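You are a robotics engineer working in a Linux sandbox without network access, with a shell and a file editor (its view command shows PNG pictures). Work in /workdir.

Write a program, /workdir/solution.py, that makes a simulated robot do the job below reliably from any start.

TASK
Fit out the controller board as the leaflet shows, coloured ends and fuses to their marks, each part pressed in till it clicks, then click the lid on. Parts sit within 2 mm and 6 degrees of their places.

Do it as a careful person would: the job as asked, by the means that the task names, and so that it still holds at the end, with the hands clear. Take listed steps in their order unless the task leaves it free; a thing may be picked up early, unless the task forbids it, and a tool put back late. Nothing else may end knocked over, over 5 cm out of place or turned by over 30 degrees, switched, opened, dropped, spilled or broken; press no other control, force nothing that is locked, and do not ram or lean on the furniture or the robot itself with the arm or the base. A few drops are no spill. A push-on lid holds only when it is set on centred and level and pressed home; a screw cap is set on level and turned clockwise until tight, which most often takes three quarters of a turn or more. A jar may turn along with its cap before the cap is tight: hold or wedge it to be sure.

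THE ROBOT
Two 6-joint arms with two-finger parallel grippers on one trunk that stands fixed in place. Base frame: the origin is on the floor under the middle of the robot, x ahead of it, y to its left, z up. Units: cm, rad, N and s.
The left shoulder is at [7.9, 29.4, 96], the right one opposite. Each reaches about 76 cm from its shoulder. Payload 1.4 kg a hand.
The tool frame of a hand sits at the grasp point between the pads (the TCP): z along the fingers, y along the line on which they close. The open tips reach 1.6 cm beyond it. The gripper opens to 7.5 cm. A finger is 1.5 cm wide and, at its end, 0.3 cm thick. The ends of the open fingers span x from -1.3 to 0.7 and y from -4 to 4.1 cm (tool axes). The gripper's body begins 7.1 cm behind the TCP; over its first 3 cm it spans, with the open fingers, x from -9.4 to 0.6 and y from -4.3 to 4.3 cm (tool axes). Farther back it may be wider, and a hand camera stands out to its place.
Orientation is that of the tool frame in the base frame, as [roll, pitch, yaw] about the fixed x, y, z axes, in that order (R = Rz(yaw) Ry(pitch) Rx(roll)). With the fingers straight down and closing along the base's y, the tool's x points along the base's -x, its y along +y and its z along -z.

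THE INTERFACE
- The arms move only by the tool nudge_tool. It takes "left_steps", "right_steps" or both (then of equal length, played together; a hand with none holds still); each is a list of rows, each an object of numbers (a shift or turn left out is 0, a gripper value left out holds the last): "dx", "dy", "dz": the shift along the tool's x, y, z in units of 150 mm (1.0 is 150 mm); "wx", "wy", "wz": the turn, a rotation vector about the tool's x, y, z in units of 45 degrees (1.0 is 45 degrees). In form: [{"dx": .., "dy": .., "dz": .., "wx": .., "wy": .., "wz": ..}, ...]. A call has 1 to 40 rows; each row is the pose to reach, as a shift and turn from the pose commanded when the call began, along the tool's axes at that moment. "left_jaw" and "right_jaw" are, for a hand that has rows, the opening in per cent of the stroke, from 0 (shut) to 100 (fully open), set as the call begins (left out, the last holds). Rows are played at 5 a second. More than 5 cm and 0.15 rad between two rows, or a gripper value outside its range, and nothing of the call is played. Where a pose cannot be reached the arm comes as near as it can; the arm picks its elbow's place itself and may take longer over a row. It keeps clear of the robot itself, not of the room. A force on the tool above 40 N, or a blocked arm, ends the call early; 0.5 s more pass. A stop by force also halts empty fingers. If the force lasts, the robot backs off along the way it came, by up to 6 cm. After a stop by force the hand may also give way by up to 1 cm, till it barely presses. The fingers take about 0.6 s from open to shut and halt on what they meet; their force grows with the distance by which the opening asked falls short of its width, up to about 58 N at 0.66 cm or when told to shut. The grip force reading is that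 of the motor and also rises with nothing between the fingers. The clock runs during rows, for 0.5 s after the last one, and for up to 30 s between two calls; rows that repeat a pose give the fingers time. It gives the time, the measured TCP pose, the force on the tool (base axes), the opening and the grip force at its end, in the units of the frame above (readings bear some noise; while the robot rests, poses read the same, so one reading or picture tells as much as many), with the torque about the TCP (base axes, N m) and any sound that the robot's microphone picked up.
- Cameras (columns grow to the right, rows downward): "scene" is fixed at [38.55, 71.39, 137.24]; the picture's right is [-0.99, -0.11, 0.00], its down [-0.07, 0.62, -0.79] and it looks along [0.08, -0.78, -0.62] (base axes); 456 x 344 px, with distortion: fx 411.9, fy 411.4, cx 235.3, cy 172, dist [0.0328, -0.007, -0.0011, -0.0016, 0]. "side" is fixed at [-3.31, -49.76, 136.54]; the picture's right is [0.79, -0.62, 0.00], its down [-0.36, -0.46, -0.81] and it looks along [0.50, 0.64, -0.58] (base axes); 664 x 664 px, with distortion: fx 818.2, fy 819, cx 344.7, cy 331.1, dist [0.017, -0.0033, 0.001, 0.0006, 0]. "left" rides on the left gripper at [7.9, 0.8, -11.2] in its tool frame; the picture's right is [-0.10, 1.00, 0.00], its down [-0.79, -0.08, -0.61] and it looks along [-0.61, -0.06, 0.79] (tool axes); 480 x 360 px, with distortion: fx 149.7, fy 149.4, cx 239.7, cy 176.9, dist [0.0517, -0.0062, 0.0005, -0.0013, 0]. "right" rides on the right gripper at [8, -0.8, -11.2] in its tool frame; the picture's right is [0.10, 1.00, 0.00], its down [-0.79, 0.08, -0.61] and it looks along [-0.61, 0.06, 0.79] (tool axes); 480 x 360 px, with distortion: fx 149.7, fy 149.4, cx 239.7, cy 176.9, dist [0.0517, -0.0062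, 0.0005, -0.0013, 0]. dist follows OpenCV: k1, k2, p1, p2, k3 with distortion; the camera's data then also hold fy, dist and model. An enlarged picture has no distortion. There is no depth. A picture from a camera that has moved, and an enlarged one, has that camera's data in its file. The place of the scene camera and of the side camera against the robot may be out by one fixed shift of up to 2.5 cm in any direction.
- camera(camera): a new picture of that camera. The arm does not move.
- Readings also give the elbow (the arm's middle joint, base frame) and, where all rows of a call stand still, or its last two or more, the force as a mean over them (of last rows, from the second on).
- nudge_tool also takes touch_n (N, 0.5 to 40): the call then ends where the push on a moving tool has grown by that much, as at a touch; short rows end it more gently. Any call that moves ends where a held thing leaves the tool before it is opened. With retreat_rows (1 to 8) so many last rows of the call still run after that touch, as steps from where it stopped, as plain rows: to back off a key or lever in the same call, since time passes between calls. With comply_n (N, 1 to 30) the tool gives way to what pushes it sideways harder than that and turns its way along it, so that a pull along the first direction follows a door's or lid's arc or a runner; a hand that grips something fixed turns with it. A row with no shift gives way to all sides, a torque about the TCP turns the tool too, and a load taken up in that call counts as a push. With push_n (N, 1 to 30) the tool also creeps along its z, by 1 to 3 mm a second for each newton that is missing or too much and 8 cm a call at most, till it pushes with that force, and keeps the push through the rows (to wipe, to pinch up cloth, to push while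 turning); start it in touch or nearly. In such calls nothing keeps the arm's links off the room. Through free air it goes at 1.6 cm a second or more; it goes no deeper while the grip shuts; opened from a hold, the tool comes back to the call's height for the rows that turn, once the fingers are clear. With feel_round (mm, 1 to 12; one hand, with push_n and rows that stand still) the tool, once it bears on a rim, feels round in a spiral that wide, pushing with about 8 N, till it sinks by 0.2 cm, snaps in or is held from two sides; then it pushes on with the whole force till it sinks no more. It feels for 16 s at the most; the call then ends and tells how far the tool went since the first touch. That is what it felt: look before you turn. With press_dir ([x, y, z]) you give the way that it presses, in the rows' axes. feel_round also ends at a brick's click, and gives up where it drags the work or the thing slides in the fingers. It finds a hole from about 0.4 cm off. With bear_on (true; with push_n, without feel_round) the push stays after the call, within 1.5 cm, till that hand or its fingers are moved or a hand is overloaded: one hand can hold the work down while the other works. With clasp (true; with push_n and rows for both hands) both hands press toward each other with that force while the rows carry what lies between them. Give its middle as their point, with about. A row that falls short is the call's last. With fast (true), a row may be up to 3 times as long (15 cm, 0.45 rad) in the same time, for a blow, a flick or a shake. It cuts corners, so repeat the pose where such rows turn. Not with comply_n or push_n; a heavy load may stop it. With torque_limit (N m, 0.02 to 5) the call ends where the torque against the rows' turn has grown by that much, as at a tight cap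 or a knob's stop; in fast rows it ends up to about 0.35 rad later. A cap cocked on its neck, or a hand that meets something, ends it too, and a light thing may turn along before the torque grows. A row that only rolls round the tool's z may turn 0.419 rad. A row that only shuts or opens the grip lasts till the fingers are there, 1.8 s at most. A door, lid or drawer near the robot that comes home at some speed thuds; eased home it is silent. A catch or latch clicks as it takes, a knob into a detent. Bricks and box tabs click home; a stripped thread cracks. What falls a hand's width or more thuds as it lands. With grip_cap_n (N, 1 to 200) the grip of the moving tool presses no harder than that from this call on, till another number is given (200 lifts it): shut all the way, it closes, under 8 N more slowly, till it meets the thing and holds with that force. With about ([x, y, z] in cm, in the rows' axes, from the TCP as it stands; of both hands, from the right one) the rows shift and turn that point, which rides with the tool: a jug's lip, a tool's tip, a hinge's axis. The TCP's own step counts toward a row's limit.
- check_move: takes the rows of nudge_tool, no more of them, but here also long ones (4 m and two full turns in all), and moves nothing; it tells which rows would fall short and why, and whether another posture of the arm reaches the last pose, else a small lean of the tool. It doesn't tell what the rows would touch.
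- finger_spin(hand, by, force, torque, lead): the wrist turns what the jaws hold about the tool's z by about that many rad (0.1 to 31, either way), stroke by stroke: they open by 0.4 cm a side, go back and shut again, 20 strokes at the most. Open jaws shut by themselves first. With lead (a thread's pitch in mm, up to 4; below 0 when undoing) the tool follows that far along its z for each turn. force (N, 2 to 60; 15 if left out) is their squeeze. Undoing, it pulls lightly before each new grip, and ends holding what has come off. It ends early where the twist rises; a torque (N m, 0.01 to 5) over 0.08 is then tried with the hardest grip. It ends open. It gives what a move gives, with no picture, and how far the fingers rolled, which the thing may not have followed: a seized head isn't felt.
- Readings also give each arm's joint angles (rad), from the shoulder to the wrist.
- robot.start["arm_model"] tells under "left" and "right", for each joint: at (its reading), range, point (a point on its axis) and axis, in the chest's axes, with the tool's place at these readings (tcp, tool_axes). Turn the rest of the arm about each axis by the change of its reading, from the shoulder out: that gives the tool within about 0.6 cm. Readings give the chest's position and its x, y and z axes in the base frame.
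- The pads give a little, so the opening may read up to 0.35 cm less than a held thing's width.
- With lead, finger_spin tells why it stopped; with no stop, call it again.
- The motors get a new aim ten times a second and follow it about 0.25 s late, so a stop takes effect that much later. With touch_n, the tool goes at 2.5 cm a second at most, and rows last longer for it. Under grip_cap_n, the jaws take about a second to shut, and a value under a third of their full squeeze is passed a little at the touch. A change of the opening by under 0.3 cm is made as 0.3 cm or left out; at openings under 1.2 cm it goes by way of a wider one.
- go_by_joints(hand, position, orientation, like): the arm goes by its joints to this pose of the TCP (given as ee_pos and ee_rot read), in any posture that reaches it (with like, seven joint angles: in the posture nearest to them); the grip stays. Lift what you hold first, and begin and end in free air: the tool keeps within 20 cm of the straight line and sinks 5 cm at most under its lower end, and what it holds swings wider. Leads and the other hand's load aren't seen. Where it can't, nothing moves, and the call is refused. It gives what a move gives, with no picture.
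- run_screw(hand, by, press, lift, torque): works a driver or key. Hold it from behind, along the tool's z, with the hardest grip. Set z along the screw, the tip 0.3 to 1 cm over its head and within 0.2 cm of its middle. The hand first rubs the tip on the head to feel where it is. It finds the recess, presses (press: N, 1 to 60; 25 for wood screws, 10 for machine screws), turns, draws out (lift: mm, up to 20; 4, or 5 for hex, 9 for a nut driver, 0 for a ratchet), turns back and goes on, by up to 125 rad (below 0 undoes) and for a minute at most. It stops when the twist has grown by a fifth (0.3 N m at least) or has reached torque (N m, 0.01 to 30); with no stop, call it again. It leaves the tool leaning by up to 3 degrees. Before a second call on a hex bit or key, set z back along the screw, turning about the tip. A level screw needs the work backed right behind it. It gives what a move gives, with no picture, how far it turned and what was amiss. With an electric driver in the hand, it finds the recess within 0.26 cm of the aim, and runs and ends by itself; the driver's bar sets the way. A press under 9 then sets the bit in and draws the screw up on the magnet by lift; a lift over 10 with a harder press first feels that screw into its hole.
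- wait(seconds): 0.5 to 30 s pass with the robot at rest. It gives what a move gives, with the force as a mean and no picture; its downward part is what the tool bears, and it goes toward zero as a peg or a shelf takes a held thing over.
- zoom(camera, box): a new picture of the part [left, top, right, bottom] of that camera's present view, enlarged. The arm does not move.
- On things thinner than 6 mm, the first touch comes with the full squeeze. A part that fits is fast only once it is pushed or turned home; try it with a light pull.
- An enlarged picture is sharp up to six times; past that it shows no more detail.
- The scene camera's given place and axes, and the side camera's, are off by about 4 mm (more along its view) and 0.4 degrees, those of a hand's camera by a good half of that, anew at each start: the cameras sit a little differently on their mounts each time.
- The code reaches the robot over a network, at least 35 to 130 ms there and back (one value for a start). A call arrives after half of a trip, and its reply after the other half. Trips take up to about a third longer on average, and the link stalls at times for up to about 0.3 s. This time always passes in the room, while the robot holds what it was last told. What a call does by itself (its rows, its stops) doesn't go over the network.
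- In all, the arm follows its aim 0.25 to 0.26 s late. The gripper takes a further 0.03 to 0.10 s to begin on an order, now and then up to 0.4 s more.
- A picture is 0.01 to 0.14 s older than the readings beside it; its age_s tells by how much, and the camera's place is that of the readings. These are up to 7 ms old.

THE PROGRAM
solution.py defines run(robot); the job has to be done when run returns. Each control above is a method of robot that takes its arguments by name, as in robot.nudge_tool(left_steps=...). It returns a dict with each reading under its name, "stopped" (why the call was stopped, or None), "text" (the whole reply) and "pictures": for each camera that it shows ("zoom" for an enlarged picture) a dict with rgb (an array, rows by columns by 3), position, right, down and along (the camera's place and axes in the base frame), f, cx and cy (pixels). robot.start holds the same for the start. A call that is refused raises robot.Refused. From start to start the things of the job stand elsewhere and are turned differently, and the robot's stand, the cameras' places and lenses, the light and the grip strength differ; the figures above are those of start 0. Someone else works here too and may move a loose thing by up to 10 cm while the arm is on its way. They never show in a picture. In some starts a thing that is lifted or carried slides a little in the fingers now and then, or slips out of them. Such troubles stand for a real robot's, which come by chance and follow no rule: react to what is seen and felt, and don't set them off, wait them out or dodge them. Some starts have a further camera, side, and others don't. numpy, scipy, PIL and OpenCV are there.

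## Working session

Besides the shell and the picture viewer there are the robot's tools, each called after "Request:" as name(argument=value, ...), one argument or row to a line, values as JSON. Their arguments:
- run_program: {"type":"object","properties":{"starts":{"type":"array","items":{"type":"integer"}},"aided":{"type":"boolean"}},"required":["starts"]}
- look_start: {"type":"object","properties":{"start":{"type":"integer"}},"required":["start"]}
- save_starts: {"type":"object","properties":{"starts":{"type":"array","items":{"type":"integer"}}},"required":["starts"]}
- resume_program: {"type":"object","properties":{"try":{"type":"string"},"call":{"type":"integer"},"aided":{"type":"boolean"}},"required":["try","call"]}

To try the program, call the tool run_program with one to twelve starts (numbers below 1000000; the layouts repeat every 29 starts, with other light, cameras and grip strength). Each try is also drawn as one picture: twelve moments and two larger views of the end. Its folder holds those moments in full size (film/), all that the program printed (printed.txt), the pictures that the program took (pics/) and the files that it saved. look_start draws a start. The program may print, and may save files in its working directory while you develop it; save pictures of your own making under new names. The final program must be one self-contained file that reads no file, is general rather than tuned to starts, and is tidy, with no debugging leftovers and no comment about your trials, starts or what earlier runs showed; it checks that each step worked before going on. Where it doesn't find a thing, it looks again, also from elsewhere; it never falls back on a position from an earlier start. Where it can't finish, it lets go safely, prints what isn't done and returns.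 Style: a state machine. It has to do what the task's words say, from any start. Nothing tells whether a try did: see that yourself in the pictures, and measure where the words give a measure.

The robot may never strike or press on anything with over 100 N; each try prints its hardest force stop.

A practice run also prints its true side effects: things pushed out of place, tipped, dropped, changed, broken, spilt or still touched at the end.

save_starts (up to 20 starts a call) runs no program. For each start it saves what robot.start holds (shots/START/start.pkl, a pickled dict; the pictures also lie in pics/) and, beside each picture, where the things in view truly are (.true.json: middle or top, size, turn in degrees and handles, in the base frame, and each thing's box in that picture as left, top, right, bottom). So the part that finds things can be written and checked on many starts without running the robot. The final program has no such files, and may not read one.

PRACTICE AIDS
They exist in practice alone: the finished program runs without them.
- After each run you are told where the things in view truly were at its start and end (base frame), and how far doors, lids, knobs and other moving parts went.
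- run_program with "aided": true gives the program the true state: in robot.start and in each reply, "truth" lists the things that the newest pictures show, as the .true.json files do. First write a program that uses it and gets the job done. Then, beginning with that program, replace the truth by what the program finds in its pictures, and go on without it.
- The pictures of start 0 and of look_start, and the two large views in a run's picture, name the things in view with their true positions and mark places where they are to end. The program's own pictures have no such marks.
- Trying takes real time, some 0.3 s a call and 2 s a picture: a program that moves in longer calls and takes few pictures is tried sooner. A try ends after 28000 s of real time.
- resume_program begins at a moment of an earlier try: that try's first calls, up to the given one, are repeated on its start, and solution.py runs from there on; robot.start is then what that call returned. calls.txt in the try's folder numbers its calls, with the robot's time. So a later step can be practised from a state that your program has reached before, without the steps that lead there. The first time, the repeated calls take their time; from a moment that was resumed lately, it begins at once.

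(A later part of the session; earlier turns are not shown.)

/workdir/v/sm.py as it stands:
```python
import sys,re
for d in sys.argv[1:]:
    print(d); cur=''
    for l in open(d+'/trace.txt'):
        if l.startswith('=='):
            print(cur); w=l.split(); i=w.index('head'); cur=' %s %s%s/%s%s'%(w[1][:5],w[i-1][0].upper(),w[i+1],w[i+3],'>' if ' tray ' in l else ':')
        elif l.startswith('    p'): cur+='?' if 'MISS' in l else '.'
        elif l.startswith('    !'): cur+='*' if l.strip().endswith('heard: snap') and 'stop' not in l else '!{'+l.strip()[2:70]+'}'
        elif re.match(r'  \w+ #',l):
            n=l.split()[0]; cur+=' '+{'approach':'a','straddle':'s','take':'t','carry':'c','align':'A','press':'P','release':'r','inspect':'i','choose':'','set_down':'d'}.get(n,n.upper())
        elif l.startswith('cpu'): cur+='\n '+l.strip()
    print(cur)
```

Request:
run_program(
  starts=[29,39,40,34],
)

```text
start 29: the program ran to its end; ended at 1388 s after 840 calls; force stops 0; side effects: none; picture: runs/016_start29/film.png
truly, at the start (base frame, cm): controller board middle [57.7, 21.3, 75.0], turned 0.0 degrees; motor driver middle [56.6, 5.5, 75.6], turned -86.0 degrees; motor driver middle [56.9, 0.5, 75.6], turned -86.0 degrees; motor driver middle [57.2, -4.5, 75.6], turned -86.0 degrees; motor driver middle [51.8, 5.2, 75.6], turned -86.0 degrees; motor driver middle [52.1, 0.2, 75.6], turned -86.0 degrees; red blade fuse middle [37.6, 4.3, 75.4], turned -86.0 degrees; blue blade fuse middle [38.0, -0.7, 75.4], turned -86.0 degrees; terminal block middle [46.5, 4.8, 75.4], turned -86.0 degrees; terminal block middle [46.8, -0.1, 75.4], turned -86.0 degrees; plug-in relay middle [51.8, -4.8, 75.8], turned -86.0 degrees; radio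 module middle [41.7, -5.5, 75.3], turned -86.0 degrees; fan lid middle [48.5, -16.1, 77.5], turned 4.0 degrees; folded teal t-shirt middle [49.1, -38.5, 77.1], turned -89.0 degrees; folded teal t-shirt middle [50.0, -39.2, 75.0], turned -91.0 degrees; purple t-shirt middle [45.8, 45.9, 77.9], its own corners (two of the hem, then the upper outer ends) [[49.0, 50.0, 74.5], [46.5, 45.1, 74.5], [34.6, 44.8, 74.5], [41.9, 48.4, 74.5]], the middle of its top edge [43.4, 46.7, 81.3], 16% lying open
truly, at the end (base frame, cm): controller board middle [53.8, 21.4, 75.0], turned 3.0 degrees; motor driver middle [53.6, 25.2, 76.4], turned 3.0 degrees; motor driver middle [47.3, 24.9, 76.4], turned 4.0 degrees; motor driver middle [50.4, 25.0, 76.4], turned 3.0 degrees; motor driver middle [56.8, 25.3, 76.4], turned 2.0 degrees; motor driver middle [60.0, 25.5, 76.4], turned 2.0 degrees; red blade fuse middle [47.5, 20.9, 76.1], turned 3.0 degrees; blue blade fuse middle [51.1, 21.1, 76.1], turned 3.0 degrees; terminal block middle [51.2, 17.2, 76.1], turned 3.0 degrees; terminal block middle [47.6, 17.0, 76.1], turned 3.0 degrees; plug-in relay middle [55.3, 19.2, 76.6], turned 2.0 degrees; radio module middle [59.9, 19.6, 76.1], turned 3.0 degrees; fan lid middle [54.7, 22.3, 78.6], turned -178.0 degrees; purple t-shirt middle [45.8, 45.9, 77.9], its own corners (two of the hem, then the upper outer ends) [[49.0, 50.0, 74.5], [46.5, 45.1, 74.5], [34.6, 44.8, 74.5], [41.9, 48.4, 74.5]], the middle of its top edge [43.4, 46.7, 81.3], 16% lying open; folded teal t-shirt middle [49.1, -38.5, 77.1], turned -89.0 degrees; laundry basket middle [45.8, 47.0, 77.5], turned -90.0 degrees
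Stopped: no lid can be found and brought to its place.
Not fitted: lid

start 39: the program ran to its end; ended at 1234 s after 742 calls; force stops 0; side effects: none; picture: runs/016_start39/film.png
truly, at the start (base frame, cm): controller board middle [50.0, 18.3, 75.0], turned 11.0 degrees; motor driver middle [58.4, 3.6, 75.6], turned -91.0 degrees; motor driver middle [58.3, -1.4, 75.6], turned -91.0 degrees; motor driver middle [58.2, -6.4, 75.6], turned -91.0 degrees; motor driver middle [53.6, 3.7, 75.6], turned -91.0 degrees; motor driver middle [53.5, -1.3, 75.6], turned -91.0 degrees; red blade fuse middle [39.4, 3.9, 75.4], turned -91.0 degrees; blue blade fuse middle [39.3, -1.1, 75.4], turned -91.0 degrees; terminal block middle [48.3, 3.8, 75.4], turned -91.0 degrees; terminal block middle [48.2, -1.2, 75.4], turned -91.0 degrees; plug-in relay middle [52.7, -6.3, 75.8], turned -91.0 degrees; radio module middle [42.6, -6.2, 75.3], turned -91.0 degrees; fan lid middle [48.6, -17.3, 77.5], turned -1.0 degrees; antistatic tray middle [48.7, -9.0, 74.6], turned -91.0 degrees; folded teal t-shirt middle [49.1, -38.5, 77.1], turned -89.0 degrees; folded teal t-shirt middle [50.0, -39.2, 75.0], turned -91.0 degrees
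truly, at the end (base frame, cm): controller board middle [45.2, 18.9, 75.0], turned 14.0 degrees; motor driver middle [44.3, 22.6, 76.4], turned 14.0 degrees; motor driver middle [38.0, 21.0, 76.4], turned 15.0 degrees; motor driver middle [41.1, 21.8, 76.4], turned 15.0 degrees; motor driver middle [50.5, 24.2, 76.4], turned 14.0 degrees; motor driver middle [47.4, 23.4, 76.4], turned 15.0 degrees; red blade fuse middle [39.0, 17.2, 76.1], turned 15.0 degrees; blue blade fuse middle [42.6, 18.0, 76.1], turned 14.0 degrees; terminal block middle [43.5, 14.3, 76.1], turned 14.0 degrees; terminal block middle [40.0, 13.4, 76.1], turned 14.0 degrees; plug-in relay middle [47.1, 17.2, 76.6], turned -165.0 degrees; radio module middle [51.5, 18.4, 76.2], turned 14.0 degrees; fan lid middle [45.2, 18.9, 78.0], turned 14.0 degrees; purple t-shirt middle [45.8, 45.9, 77.9], its own corners (two of the hem, then the upper outer ends) [[49.0, 50.0, 74.5], [46.5, 45.1, 74.5], [34.6, 44.8, 74.5], [41.9, 48.4, 74.5]], the middle of its top edge [43.4, 46.7, 81.3], 16% lying open; folded teal t-shirt middle [49.1, -38.5, 77.1], turned -89.0 degrees; laundry basket middle [45.8, 47.0, 77.5], turned -90.0 degrees
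All parts and the lid have clicked in.

start 40: the program ran to its end; ended at 1421 s after 800 calls; force stops 0; side effects: none; picture: runs/016_start40/film.png
truly, at the start (base frame, cm): controller board middle [49.4, 11.9, 75.0], turned -174.0 degrees; motor driver middle [56.3, -6.5, 75.6], turned -90.0 degrees; motor driver middle [56.3, -11.5, 75.6], turned -90.0 degrees; motor driver middle [56.3, -16.5, 75.6], turned -90.0 degrees; motor driver middle [51.5, -6.5, 75.6], turned -90.0 degrees; motor driver middle [51.5, -11.5, 75.6], turned -90.0 degrees; red blade fuse middle [37.3, -6.5, 75.4], turned -90.0 degrees; blue blade fuse middle [37.3, -11.5, 75.4], turned -90.0 degrees; terminal block middle [46.2, -6.5, 75.4], turned -90.0 degrees; terminal block middle [46.2, -11.5, 75.4], turned -90.0 degrees; plug-in relay middle [50.8, -16.5, 75.8], turned -90.0 degrees; radio module middle [40.7, -16.5, 75.3], turned -90.0 degrees; fan lid middle [46.8, -27.5, 77.5], turned 0.0 degrees; purple t-shirt middle [40.8, 35.9, 77.9], its own corners (two of the hem, then the upper outer ends) [[44.0, 40.0, 74.5], [41.5, 35.1, 74.5], [29.6, 34.8, 74.5], [36.9, 38.4, 74.5]], the middle of its top edge [38.4, 36.7, 81.3], 16% lying open; antistatic tray middle [46.8, -19.2, 74.6], turned -90.0 degrees; laundry basket middle [40.8, 37.0, 77.5], turned -90.0 degrees
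truly, at the end (base frame, cm): controller board middle [49.4, 11.8, 75.0], turned -174.0 degrees; motor driver middle [43.4, 7.4, 76.4], turned -174.0 degrees; motor driver middle [46.5, 7.7, 76.4], turned -174.0 degrees; motor driver middle [49.7, 8.1, 76.4], turned -174.0 degrees; motor driver middle [52.9, 8.4, 76.4], turned -174.0 degrees; motor driver middle [56.1, 8.7, 76.4], turned -174.0 degrees; red blade fuse middle [55.7, 12.7, 76.1], turned 6.0 degrees; blue blade fuse middle [52.1, 12.3, 76.1], turned 6.0 degrees; terminal block middle [55.3, 16.6, 76.1], turned -175.0 degrees; terminal block middle [51.7, 16.2, 76.1], turned -174.0 degrees; plug-in relay middle [47.7, 13.9, 76.6], turned 5.0 degrees; radio module middle [43.2, 13.4, 76.1], turned -175.0 degrees; fan lid middle [49.4, 11.8, 78.0], turned -174.0 degrees; purple t-shirt middle [40.8, 35.9, 77.9], its own corners (two of the hem, then the upper outer ends) [[44.0, 40.0, 74.5], [41.5, 35.1, 74.5], [29.6, 34.8, 74.5], [36.9, 38.4, 74.5]], the middle of its top edge [38.4, 36.7, 81.3], 16% lying open; laundry basket middle [40.8, 37.0, 77.5], turned -90.0 degrees; folded teal t-shirt middle [44.1, -48.5, 77.1], turned -89.0 degrees
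All parts and the lid have clicked in.

start 34: the program ran to its end; ended at 1327 s after 737 calls; force stops 0; side effects: none; picture: runs/016_start34/film.png
truly, at the start (base frame, cm): controller board middle [56.0, 10.5, 75.0], turned 168.0 degrees; motor driver middle [60.4, -5.3, 75.6], turned -93.0 degrees; motor driver middle [60.1, -10.3, 75.6], turned -93.0 degrees; motor driver middle [59.8, -15.3, 75.6], turned -93.0 degrees; motor driver middle [55.6, -5.0, 75.6], turned -93.0 degrees; motor driver middle [55.3, -10.0, 75.6], turned -93.0 degrees; red blade fuse middle [41.4, -4.2, 75.4], turned -93.0 degrees; blue blade fuse middle [41.1, -9.2, 75.4], turned -93.0 degrees; terminal block middle [50.3, -4.7, 75.4], turned -93.0 degrees; terminal block middle [50.0, -9.7, 75.4], turned -93.0 degrees; plug-in relay middle [54.3, -14.9, 75.8], turned -93.0 degrees; radio module middle [44.2, -14.4, 75.3], turned -93.0 degrees; fan lid middle [49.7, -25.7, 77.5], turned -3.0 degrees; antistatic tray middle [50.2, -17.4, 74.6], turned -93.0 degrees; purple t-shirt middle [45.8, 35.9, 77.9], its own corners (two of the hem, then the upper outer ends) [[49.0, 40.0, 74.5], [46.5, 35.1, 74.5], [34.6, 34.8, 74.5], [41.9, 38.4, 74.5]], the middle of its top edge [43.4, 36.7, 81.3], 16% lying open; folded teal t-shirt middle [49.1, -48.5, 77.1], turned -89.0 degrees
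truly, at the end (base frame, cm): controller board middle [55.8, 10.6, 75.0], turned 168.0 degrees; motor driver middle [48.7, 8.2, 76.4], turned 168.0 degrees; motor driver middle [51.9, 7.5, 76.4], turned 168.0 degrees; motor driver middle [55.0, 6.9, 76.4], turned 169.0 degrees; motor driver middle [58.1, 6.3, 76.4], turned 168.0 degrees; motor driver middle [61.3, 5.6, 76.4], turned 168.0 degrees; red blade fuse middle [62.1, 9.5, 76.1], turned -10.0 degrees; blue blade fuse middle [58.5, 10.3, 76.1], turned -12.0 degrees; terminal block middle [59.3, 14.1, 76.1], turned 168.0 degrees; terminal block middle [62.9, 13.3, 76.1], turned 168.0 degrees; plug-in relay middle [54.8, 13.1, 76.6], turned -12.0 degrees; radio module middle [50.3, 13.9, 76.1], turned 168.0 degrees; fan lid middle [55.8, 10.6, 78.0], turned 168.0 degrees; purple t-shirt middle [45.8, 35.9, 77.9], its own corners (two of the hem, then the upper outer ends) [[49.0, 40.0, 74.5], [46.5, 35.1, 74.5], [34.6, 34.8, 74.5], [41.9, 38.4, 74.5]], the middle of its top edge [43.4, 36.7, 81.3], 16% lying open; laundry basket middle [45.8, 37.0, 77.5], turned -90.0 degrees; folded teal t-shirt middle [49.1, -48.5, 77.1], turned -89.0 degrees
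All parts and the lid have clicked in.
```

```bash
cd /workdir && sed -i "s/'set_down':'d'}/'set_down':'d','sight':'','retry':'~'}/" v/sm.py && python3 v/sm.py runs/016_start{29,39} | grep -v ">" | cut -c1-250; grep -n "^==" runs/016_start39/trace.txt | head -3 | cut -c1-100
```

```text
runs/016_start29
 CALIBRATE.. SURVEY..????........ SEARCH........... 
 motor L0/30: a. s... t. c . A.. P....*. r i. 
 motor L0/25: a. s.... t. c . A..... P.. ~ . A...... P....*. r i. 
 motor L0/15: a. s... t. c . A.. P....*. r i. 
 motor L90/10: a. s.... t. c . A...... P....*. r i. 
 motor L90/10: a. s... t. c . A.. P....*. r i. 
 blue L180/10: a. s... t. c . A... P....*. r i. 
 red L180/10: a. s... t. c . A.. P....*. r i. 
 termi L0/15: a. s... t. c . A.. P. ~ . A.. P....*. r i. 
 termi L0/15: a. s......... FORGET SEARCH. 
 termi L0/20: a. s... t. c . A.. P....*. r i. 
 radio L0/30: a. s... t. c . A.... P....*. r i. 
 relay L180/25: a. s... t. c . A...... P......*. r i. 
 lid L180/25: a. s..... t. c ? A....... P.... ~ ? A....... P.... ~ ? A....... P.... ~ ? A....... P.... ~ PUT_BACK  SURVEY..?? SEARCH  c ? A....... P.. ~ ? A....... P.... ~ ? A....... P. ~ ? A....... P.... ~ PUT_BACK  PUT_BACK  FINISH
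 cpu 73.554355445 pics 371
runs/016_start39
 CALIBRATE.. SURVEY..????........ SEARCH........... 
 motor L0/20: a. s... t. c . A...... P.... ~ . A.. P.....*. r i. 
 motor L0/30: a. s..... t. c . A.. P......... ~ . A.. P.. ~ . A... P.. ~ . A.. P......... ~ PUT_BACK c d. r i. 
 motor L-90/10: a. s... t. c ?..  c . A.. P....*. r i. 
 motor L-90/10: a. s... t. c . A... P....*. r i. 
 motor L-90/10: a. s... t. c . A.... P....*. r i. 
 motor L-90/10: a. s..... t. c . A.. P.....*. r i. 
 blue L180/10: a. s... t. c . A.. P.....*. r i. 
 red L180/10: a. s... t. c . A... P.....*. r i. 
 termi L0/10: a. s.... t. c . A.. P.....*. r i. 
 termi L0/15: a. s... t. c . A.. P.....*. r i. 
 radio L0/10: a. s.... t. c . A.. P....*. r i. 
 relay L-90/10: a. s... t. c . A.. P........*. r i. 
 lid L-90/25: a. s.... t. c ? A....... P.....*. r i.  FINISH
 cpu 70.419243616 pics 331
32:== motor driver left head 0 lean 20 cost 1.1 at [53.9  3.5 74.4] to slot [55.8 23.2]
74:== motor driver left head 0 lean 30 cost 2.1 at [53.9 -1.5 74.6] to slot [52.6 22.4]
145:== motor driver left head -90 lean 10 cost 0.0 at [43.7 -0.8 74.7] to slot [50.1 22.9]
```

```bash
cd /workdir && sed -n '4,14p' runs/016_start39/trace.txt | cut -c1-100; sed -n '74,104p' runs/016_start39/trace.txt | sed 's/motor //' | cut -c1-160;  awk '/== lid.*to slot/,0' runs/016_start29/trace.txt | cut -c1-165 | sed -n '10,30p'
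```

```text
  survey #6
    p4 board 0.88/326 at(50.6 17.5 73.92 9)
    p5 board 0.86/447 at(50.6 17.5 73.84 9)
    p7 lid 0.52/117 MISS at(48.6 -17.3 74.24 2)
    p9 lid 0.53/90 MISS at(48.6 -17.4 74.24 2)
    p11 lid 0.43/76 MISS at(48.5 -17.1 74.24 2)
    p13 lid 0.50/74 MISS at(48.6 -17.3 74.24 2)
    p15 lid 0.61/102 at(48.8 -16.8 74.29 1)
    p16 lid 0.84/267 at(48.7 -16.7 74.27 1)
    p18 other 0.95/39 at(48.8 -8.3 73.86 91)
    p19 other 0.94/59 at(48.8 -8.3 73.85 91)
== driver left head 0 lean 30 cost 2.1 at [53.9 -1.5 74.6] to slot [52.6 22.4]
  approach #117
    p62 0.88/84 tool[-0.43 -0.05  3.88| 0.4  0.1 -0.3] F[-9.  5.  0.] w3.22
  straddle #119
    p63 0.80/106 tool[-0.13 -0.00  1.61| 0.2  0.1  0.0] F[-5.  3.  1.] w3.22
    p64 0.82/112 tool[-0.08  0.00  0.44| 0.2  0.0 -0.3] F[-2.  1.  2.] w3.22
    p65 0.80/117 tool[-0.04  0.07  0.23| 0.2  0.0 -0.1] F[-1.  1.  2.] w3.22
    p66 0.80/118 tool[-0.04  0.06  0.20| 0.2  0.0 -0.1] F[-0.  0.  2.] w3.22
    p67 0.76/99 tool[ 0.00  0.14 -0.06| 0.2  0.1 -0.1] F[-8.  5.  1.] w3.22
  take #129
    p68 0.74/84 held[ 0.24 -0.04  0.35|-0.5 -0.6 -0.2] F[ 0. -1. -3.] w1.95
  carry #132
  sight #133
    p69 board 0.87/392
  align #134
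    p70 board 0.57/129 0.68/63 off[ 0.03  0.04  1.57| 0.1 -0.2  0.1] held[ 0.23 -0.04  0.35|-0.5 -0.5 -0.2] F[-0. -0.  2.] w1.95
    p71 board 0.66/136 0.79/55 off[-0.05  0.04  0.80|-0.0  0.2  0.1] held[ 0.23 -0.04  0.35|-0.5 -0.6 -0.2] F[-0. -0.  3.] w1.95
  press #138
    p72 board 0.66/149 0.81/56 off[ 0.16  0.05  0.34| 0.2 -0.5  0.5] held[ 0.24 -0.04  0.35|-0.5 -0.6 -0.2] F[-0. -0.  3.] w1.95
    p73 board 0.66/154 0.77/59 off[ 0.17 -0.00  0.17|-0.0 -0.6  0.3] held[ 0.24 -0.04  0.35|-0.5 -0.6 -0.2] F[ 4. -1.  0.] w1.95
    p74 board 0.56/129 0.72/46 off[ 0.18 -0.00 -0.01|-0.1 -0.4  0.1] held[ 0.24 -0.04  0.35|-0.5 -0.6 -0.2] F[-0.  0.  1.] w1.95
    p75 board 0.61/141 0.69/42 off[ 0.21 -0.01 -0.04|-0.1 -0.5  0.1] held[ 0.24 -0.04  0.35|-0.5 -0.6 -0.2] F[-2.  0.  9.] w1.95
    p76 board 0.59/136 0.70/43 off[ 0.20 -0.01 -0.03|-0.2 -0.6  0.2] held[ 0.24 -0.04  0.35|-0.5 -0.6 -0.2] F[ 3. -1. 12.] w1.95
    p77 board 0.60/136 0.72/44 off[ 0.23 -0.02 -0.05|-0.2 -0.6  0.1] held[ 0.24 -0.04  0.35|-0.5 -0.6 -0.2] F[ 2. -0. 16.] w1.95
    p78 board 0.57/133 0.70/43 off[ 0.21 -0.02 -0.05|-0.1 -0.5  0.1] held[ 0.24 -0.04  0.35|-0.5 -0.6 -0.2] F[ 1. -0. 20.] w1.95
    p79 board 0.56/127 0.75/46 off[ 0.21 -0.02 -0.04|-0.2 -0.4  0.1] held[ 0.24 -0.04  0.35|-0.5 -0.6 -0.2] F[ 0. -0. 21.] w1.95
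    p80 board 0.58/136 0.72/46 off[ 0.19 -0.03 -0.04| 0.0 -0.5  0.1] held[ 0.24 -0.04  0.35|-0.5 -0.6 -0.2] F[ 1. -0. 24.] w1.95
  retry #156
  sight #157
    p81 board 0.79/342
  align #158
  take #619
    p276 lid 0.94/254 held[-0.00  0.05  0.00| 0.3  0.3  0.0] F[ 5. -4. -4.] w4.97
  carry #622
  sight #624
    p277 board 0.46/131 motor 0.73/22 at(54.2 25.9 75.24 1) motor 0.92/33 at(51.0 25.9 75.23 1) motor 0.00/0 MISS at(57.3 26.0 75.29 0) motor 0.00/0 MISS at(63.8 26.
  align #625
    p278 lid 0.82/188 off[ 0.64 -0.02  3.90|-1.3 -1.1 -0.6] held[ 0.01  0.05 -0.01|-0.3  0.3  0.0] F[-8.  1. -2.] w4.95
    p279 lid 0.93/252 off[ 0.34  0.10  1.60|-0.3 -0.4 -0.1] held[ 0.02  0.06 -0.05|-0.5  0.6  0.1] F[ 1. -0.  1.] w4.92
    p280 lid 0.89/225 off[ 0.11  0.07  1.30|-0.2 -0.9 -0.1] held[ 0.01  0.06 -0.03|-0.5  0.1  0.0] F[-8.  1.  5.] w4.92
    p281 lid 0.90/224 off[ 0.11  0.08  1.33|-0.0 -1.0 -0.1] held[ 0.00  0.07 -0.05|-0.6 -0.5  0.0] F[ 6. -2.  5.] w4.92
    p282 lid 0.91/223 off[ 0.08  0.07  1.33| 0.1 -1.0 -0.1] held[-0.00  0.07 -0.03|-0.6 -1.3 -0.1] F[ 6. -2.  4.] w4.92
    p283 lid 0.91/226 off[ 0.07  0.10  1.33| 0.0 -1.0 -0.2] held[-0.00  0.05 -0.02|-0.6 -2.1 -0.0] F[ 6. -1.  4.] w4.92
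    p284 lid 0.92/228 off[ 0.01  0.06  1.30| 0.1 -1.0 -0.2] held[-0.00  0.05 -0.01|-0.6 -3.0 -0.1] F[ 6. -1.  4.] w4.92
  press #639
    p285 lid 0.91/224 off[-0.03  0.10  1.25| 0.2 -1.0 -0.2] held[-0.00  0.03  0.04|-0.6 -4.0 -0.0] F[ 2. -0.  8.] w4.92
    p286 lid 0.92/221 off[-0.17  0.21  1.24| 0.4 -1.2 -0.2] held[ 0.16  0.03  0.08|-0.5 -5.9  0.0] F[-3.  1.  9.] w4.92
    p287 lid 0.93/213 off[-0.23  0.24  1.22| 0.4 -1.2 -0.2] held[ 0.35  0.03  0.16|-0.5 -8.2 -0.0] F[-1.  1. 13.] w4.92
    p288 lid 0.89/196 off[-0.27  0.26  1.21| 0.6 -1.3 -0.2] held[ 0.52  0.04  0.23|-0.4 -10.5 -0.1] F[-4.  1. 14.] w4.92
  retry #647
  sight #648
    p289 board 0.40/129 motor 0.86/31 at(53.9 25.9 75.22 2) motor 0.92/35 at(50.7 25.8 75.20 2) motor 0.44/15 MISS at(57.0 26.1 75.26 1) motor 0.31/8 MISS at(63.5 26
```

```bash
cd /workdir && wc -l src/*.py && cat src/i_job.py
```

```text
   99 src/a_geom.py
   65 src/b_shapes0.py
   92 src/b_shapes1.py
  218 src/c_vision.py
   78 src/c_wseek.py
   91 src/d_kin.py
  103 src/e_belief.py
  225 src/f_arm.py
  180 src/g_plan.py
   95 src/h_scene.py
  385 src/i_job.py
 1631 total
# ----------------------------------------------------------------------------- the job

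class GiveUp(Exception):
    """The job cannot be finished."""


class Job:
    """The state machine.  Each state is a method that returns the next one."""

    def __init__(self, robot):
        self.rig = Rig(robot)
        self.scene = Scene(self.rig)
        self.planner = Planner(self.rig, self.scene.board, self.scene.tray)
        self.steps = [[Slot(*entry) for entry in step] for step in LEAFLET]
        self.transfer = self.part = self.arm = self.eye = self.hint = self.stalled = None
        self.exits = [self.put_back, self.finish, None]
        self.setbacks = collections.Counter()
        self.misses = self.clicks = 0

    def run(self):
        state = self.calibrate
        while state:
            try:
                state = state()
            except Interrupted as stop:
                self.stalled, state = stop.args[0], self.recover
            except (GiveUp, self.rig.robot.Refused) as reason:
                print(f"Stopped: {reason}.")
                state = self.exits.pop(0)
        undone = [slot.kind.name for step in self.steps for slot in step if not slot.part]
        print("Not fitted: " + ", ".join(undone) if undone else "All parts and the lid have clicked in.")

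    # ---- moves and looks that the states share

    def setback(self, what, most):
        self.setbacks[what, self.part] += 1
        if self.setbacks[what, self.part] > most:
            raise GiveUp(what)

    def load(self, arm):
        return self.part if arm and self.part and self.part.parent is arm else None

    def travel(self, arm, goal, opening=None):
        """Rise, cross at the least height that clears all things, and come down to goal."""
        load = self.load(arm)
        for height in np.arange(6.0, 14.0, 1.5):
            up, down = (shift(z=max(0.0, self.scene.level + height - apply(T, PINCH)[2])) for T in (arm.pose, goal))
            if not (self.scene.board.parent and self.scene.tray.parent):
                continue
            path = np.array(arm.way(up @ arm.pose, down @ goal, 1.0))
            room = np.min(self.planner.hand_room(path, opening or arm.opening, load))
            if load:
                room = min(room, *(self.planner.gaps(apply(T @ load.local, load.kind.rim), load).min() for T in path))
            if room > 1.3:
                break
        end = arm.aim(goal)
        arm.glide(up @ arm.command, down @ end, end, hold=4, opening=opening)

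    def park(self, arm):
        goal = hand(arm.chain.base + (19, 4 * np.sign(arm.chain.base[1]), 4), 0, 0)
        if norm(arm.pose[:3, 3] - goal[:3, 3]) > 5:
            self.travel(arm, goal)

    def nearest_first(self, point):
        """The arms whose cameras are not covered by the lid, by their distance from a point."""
        arms = [arm for arm in self.rig.arms if self.scene.lid.parent is not arm]
        return sorted(arms, key=lambda arm: norm(point - arm.chain.base))

    def face(self, arm, target, distance, elevation, swing=0.0):
        """Bring a hand's camera to look down at a point, past its fingers."""
        way = target - arm.chain.base
        heading = np.arctan2(way[1], way[0]) + swing
        tool = hand((0, 0, 0), heading, min(75 * DEG - elevation, 32 * DEG))
        eye = target + distance * apply(spin(z=heading), (-np.cos(elevation), 0, np.sin(elevation)))
        goal = shift(*eye - apply(tool, arm.camera.local[:3, 3])) @ tool
        for _ in range(20):
            if arm.slack(goal) < 2:
                inward = arm.chain.base + 30 * way / norm(way) - goal[:3, 3]
                goal = shift(*inward[:2] / norm(inward[:2])) @ goal
        self.travel(arm, goal, None if self.load(arm) else STROKE)

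    def tool_for(self, height, aside=(0.0, 0.0)):
        """The tool's pose that holds the part that high over its goal."""
        return self.transfer.ground.pose @ self.transfer.goal @ shift(*aside, height) @ inv(self.part.local)

    def offset(self):
        """The part's pose in the axes of its goal."""
        return inv(self.transfer.ground.pose @ self.transfer.goal) @ self.part.pose

    def gaps(self):
        """How far the rim of the part's foot is from its goal at most: sideways and upward."""
        gaps = apply(self.offset(), self.part.kind.rim) - self.part.kind.rim
        return norm(gaps[:, :2], axis=1).max(), gaps[:, 2].max()

    def close_up(self, eye, margin=0.0):
        if self.part.kind is LID:
            return eye.snap(self.part.corners(1.0 + margin))
        return eye.snap(around(apply(self.part.pose, (0, 0, 0.7)), 3.8 + margin))

    def slip_doubt(self, slide, turn_deg):
        """The covariance of the held part's sliding and turning between the pads."""
        rates = adjoint(inv(self.part.local) @ shift(*PINCH))
        return rates @ doubt((slide, 0.04, slide), (1, turn_deg, 1)) @ rates.T

    def watch(self):
        """Look at the held part and, unless the lid shades it, at the board under it."""
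        view = self.close_up(self.eye)
        if self.eye is not self.arm:
            self.part.loosen(doubt(0.05, 0.3))
        elif self.transfer.slot:
            self.scene.board.loosen(doubt((0.015, 0.015, 0), (0, 0, 0.05)))
            self.rig.observe(self.eye, view, self.scene.board, 0.35, doubt((0.25, 0.25, 0), (0, 0, 1.5)))
        self.rig.observe(self.eye, view, self.part, 0.35, self.slip_doubt(0.15, 4), self.eye is self.arm)

    def overlook(self, arm, point, swing=0.0):
        self.park(self.rig.other(arm))
        self.face(arm, np.array([*point[:2], self.scene.level]), 37, 57 * DEG, swing)

    def locate(self, thing):
        """Find the board, the tray or the lid: roughly in a wide view, then from over it."""
        for swing, arm in itertools.product((0.0, 0.5, -0.5), self.nearest_first(self.eye.chain.base)):
            ahead = arm.chain.base * (1, 0.4, 1) + (40, 0, 0)
            thing.parent = None
            self.overlook(arm, ahead, swing)
            view = arm.snap(around(arm.pose[:3, 3], 30))
            for match in self.scene.seek_large(arm, view, thing, ahead * (1, 0, 1), 45)[:2]:
                self.eye = self.nearest_first(match.pose[:3, 3])[0]
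                self.overlook(self.eye, match.pose[:3, 3], swing)
                self.scene.rest(thing, match.pose, VAGUE)
                if self.scene.confirm_large(self.eye, thing):
                    return
                thing.parent = None
        raise GiveUp("the board, the tray or the lid is not to be seen")

    def holding(self):
        return self.arm.opening > 0.6 * self.transfer.grasp.width

    # ---- the states

    def calibrate(self):
        """Let each hand's camera see its own open fingers."""
        for self.eye in self.rig.arms[::-1]:
            for swing in (0.0, 0.5, -0.5):
                self.overlook(self.eye, self.eye.chain.base * (1, 0.4, 1) + (40, 0, 0), swing)
                if self.rig.observe_fingers(self.eye).found:
                    break
            else:
                raise GiveUp(f"the {self.eye.side} camera does not show its fingers")
        return self.survey

    def survey(self):
        """Find the large things, and let both hands see them so that they agree on where they are."""
        scene = self.scene
        for thing in (scene.board, scene.lid, scene.tray):
            if not thing.parent:
                self.locate(thing)
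        self.hint = (2 * scene.tray.middle + scene.board.middle) / 3
        for self.eye in (self.eye, self.rig.other(self.eye)):
            self.overlook(self.eye, self.hint)
            for thing in (scene.tray, scene.board):
                self.rig.observe(self.eye, self.eye.snap(thing.corners(3.0)), thing, 0.5)
        return self.search

    def search(self):
        """Look for the missing parts around the hint, from one place after another."""
        steps = sorted(itertools.product((0, -13, 13), (0, 13, -13), (0,)), key=lambda step: abs(step[0]) + 1.1 * abs(step[1]))
        for swing, arm in itertools.product((0.0, 0.6, -0.6), (self.eye, self.rig.other(self.eye))):
            if self.scene.missing():
                self.overlook(arm, self.hint, swing)
            for step in steps:
                if self.scene.missing():
                    self.scene.spot_parts(arm, self.hint + step)
        return self.choose

    def choose(self):
        """Plan the next carry within the leaflet's first step that is not yet done."""
        slots = next(filter(None, ([slot for slot in step if not slot.part] for step in self.steps)), None)
        if not slots or self.put_back not in self.exits:
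            return self.finish
        kinds = [slot.kind for slot in slots]
        held = self.load(self.arm)
        parts = [part for part in self.scene.parts if part.kind in kinds and part.parent is self.scene.table]
        transfer = self.planner.plan([held] if held else parts, slots) if held or parts else None
        if not transfer:
            self.setback(f"no {kinds[0].name} can be found and brought to its place", 1)
            return self.survey
        self.transfer, self.part, self.arm = transfer, transfer.part, transfer.arm
        self.eye, self.misses = self.arm, 0
        return self.carry if held else self.approach

    def approach(self):
        """Hover over the part and see that it is still there."""
        arm, part, grasp = self.arm, self.part, self.transfer.grasp
        self.park(self.rig.other(arm))
        self.travel(arm, shift(z=3.8) @ part.pose @ grasp.tool, grasp.width + 1.3)
        if self.scene.confirm_part(arm, self.close_up(arm, 0.8), part):
            off = twist_of(inv(arm.pose) @ shift(z=3.8) @ part.pose @ grasp.tool)
            if norm(off[:3]) < 2.5 and norm(off[3:]) < 15 * DEG:
                return self.straddle
            self.setback(f"the hand does not get over the {part.kind.name}", 3)
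            return self.choose
        self.setback(f"the {part.kind.name} is not where it was seen", 5)
        return self.forget

    def forget(self):
        self.hint, self.part.parent = self.part.middle, None
        return self.survey if self.part.kind is LID else self.search

    def straddle(self):
        """Bring the open fingers down on both sides of the part."""
        arm, part, grasp = self.arm, self.part, self.transfer.grasp
        for tries, height in enumerate([1.7, 0.5] + [0.0] * 7):
            arm.move(shift(z=height) @ part.pose @ grasp.tool, pace=0.7, hold=2)
            if not self.rig.observe(arm, self.close_up(arm), part, 0.35, RESTING).found:
                break
            off = (apply(arm.pose, PINCH) - apply(part.pose @ grasp.tool, PINCH)) / (0.1 + 0.01 * tries)
            if height == 0 and abs(off[2]) < 1 and abs(off @ arm.pose[:3, 1]) < 1.2 and norm(off) < 2:
                return self.take
        self.setback(f"the fingers do not get around the {part.kind.name}", 3)
        arm.rise(3.5)
        return self.forget

    def take(self):
        """Grip and lift the part; the pads centre and square it."""
        arm, part, grasp = self.arm, self.part, self.transfer.grasp
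        arm.grip(0, 7)
        if abs(arm.opening - grasp.width) > 0.25:
            self.setback(f"the {part.kind.name} cannot be gripped", 4)
            arm.grip(grasp.width + 1.3)
            arm.rise(3.5)
            return self.forget
        pads = inv(arm.pose @ shift(*PINCH))
        planned = inv(grasp.tool @ shift(*PINCH))
        held = twisted(twist_of(pads @ part.pose @ inv(planned)) * (1, 0, 1, 0, 1, 0)) @ planned
        if part.shape is not part.kind.shape:
            self.scene.holders[part.kind].place(self.scene.table, part.local, RESTING)
            part.shape = part.kind.shape
        part.place(arm, shift(*PINCH) @ held, doubt(0, 0))
        part.loosen(self.slip_doubt(0.06, 1.5))
        arm.rise(1.5)
        if not self.holding():
            return self.lose
        self.rig.observe(arm, self.close_up(arm), part, 0.35, self.slip_doubt(0.2, 5))
        return self.carry

    def carry(self):
        """Bring the part over its goal.  The lid blinds its hand, so the other one watches it."""
        arm = self.eye = self.arm
        self.clicks = self.rig.clicks
        self.park(self.rig.other(arm))
        if self.part.kind is LID and self.transfer.slot:
            self.travel(arm, self.tool_for(9.0))
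            self.eye = self.rig.other(arm)
            self.face(self.eye, self.scene.board.middle, 42, 33 * DEG)
        else:
            self.travel(arm, self.tool_for(3.3))
        if not self.holding():
            return self.lose
        return self.sight if self.transfer.slot else self.set_down

    def sight(self):
        """See that the board is still there, and just where."""
        board, covered = self.scene.board, self.part.kind is LID
        board.loosen(doubt((0.3, 0.3, 0), (0, 0, 1)))
        view = self.eye.snap(board.corners(1.0) if covered else around(apply(board.pose, self.transfer.goal[:3, 3] / 2), 9))
        if self.rig.observe(self.eye, view, board, 0.3 if covered else 0.5).found:
            for fitted in self.rig.known():
                if covered and fitted.parent is board:
                    self.rig.observe(self.eye, view, fitted)
            return self.align
        self.setback("the board does not show under the hand", 3)
        self.locate(board)
        return self.choose

    def align(self):
        """Line the part up just over the mouth of its socket."""
        kind = self.part.kind
        for height in ([3.5, 1.2] if kind is LID else [0.9]) + [0.25] * 5:
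            self.arm.move(self.tool_for(kind.depth + height), pace=0.7, hold=2)
            if not self.holding():
                return self.lose
            self.watch()
            astray, left = self.gaps()
            if astray < 0.13 and left < kind.depth + 0.45:
                break
        return self.press

    def press(self):
        """Set the part in and push it, a little harder each time, till it clicks.

        After a miss the aim moves out along a spiral.
        """
        arm, kind = self.arm, self.part.kind
        scale = 2.0 if kind is LID else 1.0
        aside = apply(spin(z=2.4 * self.misses), (0.08 * scale * np.sqrt(max(self.misses - 1, 0)), 0, 0))[:2]
        arm.move(self.tool_for(kind.depth - 0.2, aside), pace=0.3, hold=2)
        self.watch()
        for force in (4, 8, 12, 16, 19, 22, 25, 28):
            astray, left = self.gaps()
            if arm.adrift or astray > scale * (0.25 + 0.05 * self.misses) or (force > 12 and left > kind.depth - 0.15 + 0.04 * self.misses):
                break
            with contextlib.suppress(Interrupted):
                arm.bear(self.tool_for(min(self.offset()[2, 3], kind.depth) - 0.1, aside), self.part.pose[:3, 3], force)
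            self.watch()
            if self.rig.clicks > self.clicks and self.gaps()[1] < kind.depth:
                self.transfer.slot.part = self.part
                return self.release
        return self.retry

    def retry(self):
        """Draw the part out again; now and then take a new hold of it."""
        self.misses += 1
        self.arm.rise(9.0 if self.part.kind is LID else 3.0)
        self.setback(f"the {self.part.kind.name} does not click in", 11)
        return self.put_back if self.misses == 4 and self.part.kind.stands else self.sight

    def put_back(self):
        """Plan to stand a held part on the tray."""
        transfer = self.load(self.arm) and self.planner.detour(self.part, self.transfer.slot)
        if not transfer:
            return self.choose
        self.transfer = transfer
        return self.carry

    def set_down(self):
        """Stand the part on the tray."""
        self.watch()
        self.arm.move(self.tool_for(0.7), pace=0.7, hold=3)
        self.arm.touch_down([0.45] + [0.15] * 8)
        return self.release

    def release(self):
        """Ease off, open the fingers a little and draw them straight up."""
        arm, part = self.arm, self.part
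        if self.transfer.slot:
            with contextlib.suppress(Interrupted):
                arm.move(self.tool_for(0.0), pace=0.6, hold=2)
            part.place(self.scene.board, self.transfer.goal, doubt(0.1, 1.5))
        else:
            self.scene.rest(part, part.pose, RESTING)
        arm.grip(arm.opening + 0.9)
        arm.rise(3.5, hold=2)
        return self.inspect

    def inspect(self):
        """See that the part has stayed where it was left, if need be from farther off."""
        for distance in (0, 22):
            if distance:
                self.face(self.eye, self.part.middle, distance, 55 * DEG)
            view = self.close_up(self.eye)
            if self.transfer.slot and self.eye is self.arm:
                self.rig.observe(self.eye, view, self.scene.board, 0.35)
            if self.rig.observe(self.eye, view, self.part, 0.35).found:
                return self.choose
        return self.lose

    def lose(self):
        if self.transfer.slot:
            self.transfer.slot.part = None
        self.setback(f"the {self.part.kind.name} keeps slipping away", 3)
        return self.forget

    def recover(self):
        """Back off from whatever cut a move short."""
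        self.setback("the arm keeps being stopped", 4)
        self.rig.take(self.rig.robot.wait(seconds=1.0))
        if self.stalled is self.arm and not self.load(self.arm):
            self.arm.grip(max(self.arm.opening, self.transfer.grasp.width + 1.0))
        self.stalled.rise(3.0)
        if self.load(self.arm) and not self.holding():
            return self.lose
        return self.choose if self.transfer else self.calibrate

    def finish(self):
        """Let go of a part that is still held where it rests on something, and take both hands away."""
        if self.load(self.arm):
            self.arm.touch_down([0.4] * 40)
            self.part.parent = None
            self.arm.grip(self.arm.opening + 0.9)
        for arm in self.rig.arms:
            self.park(arm)


def run(robot):
    Job(robot).run()
```

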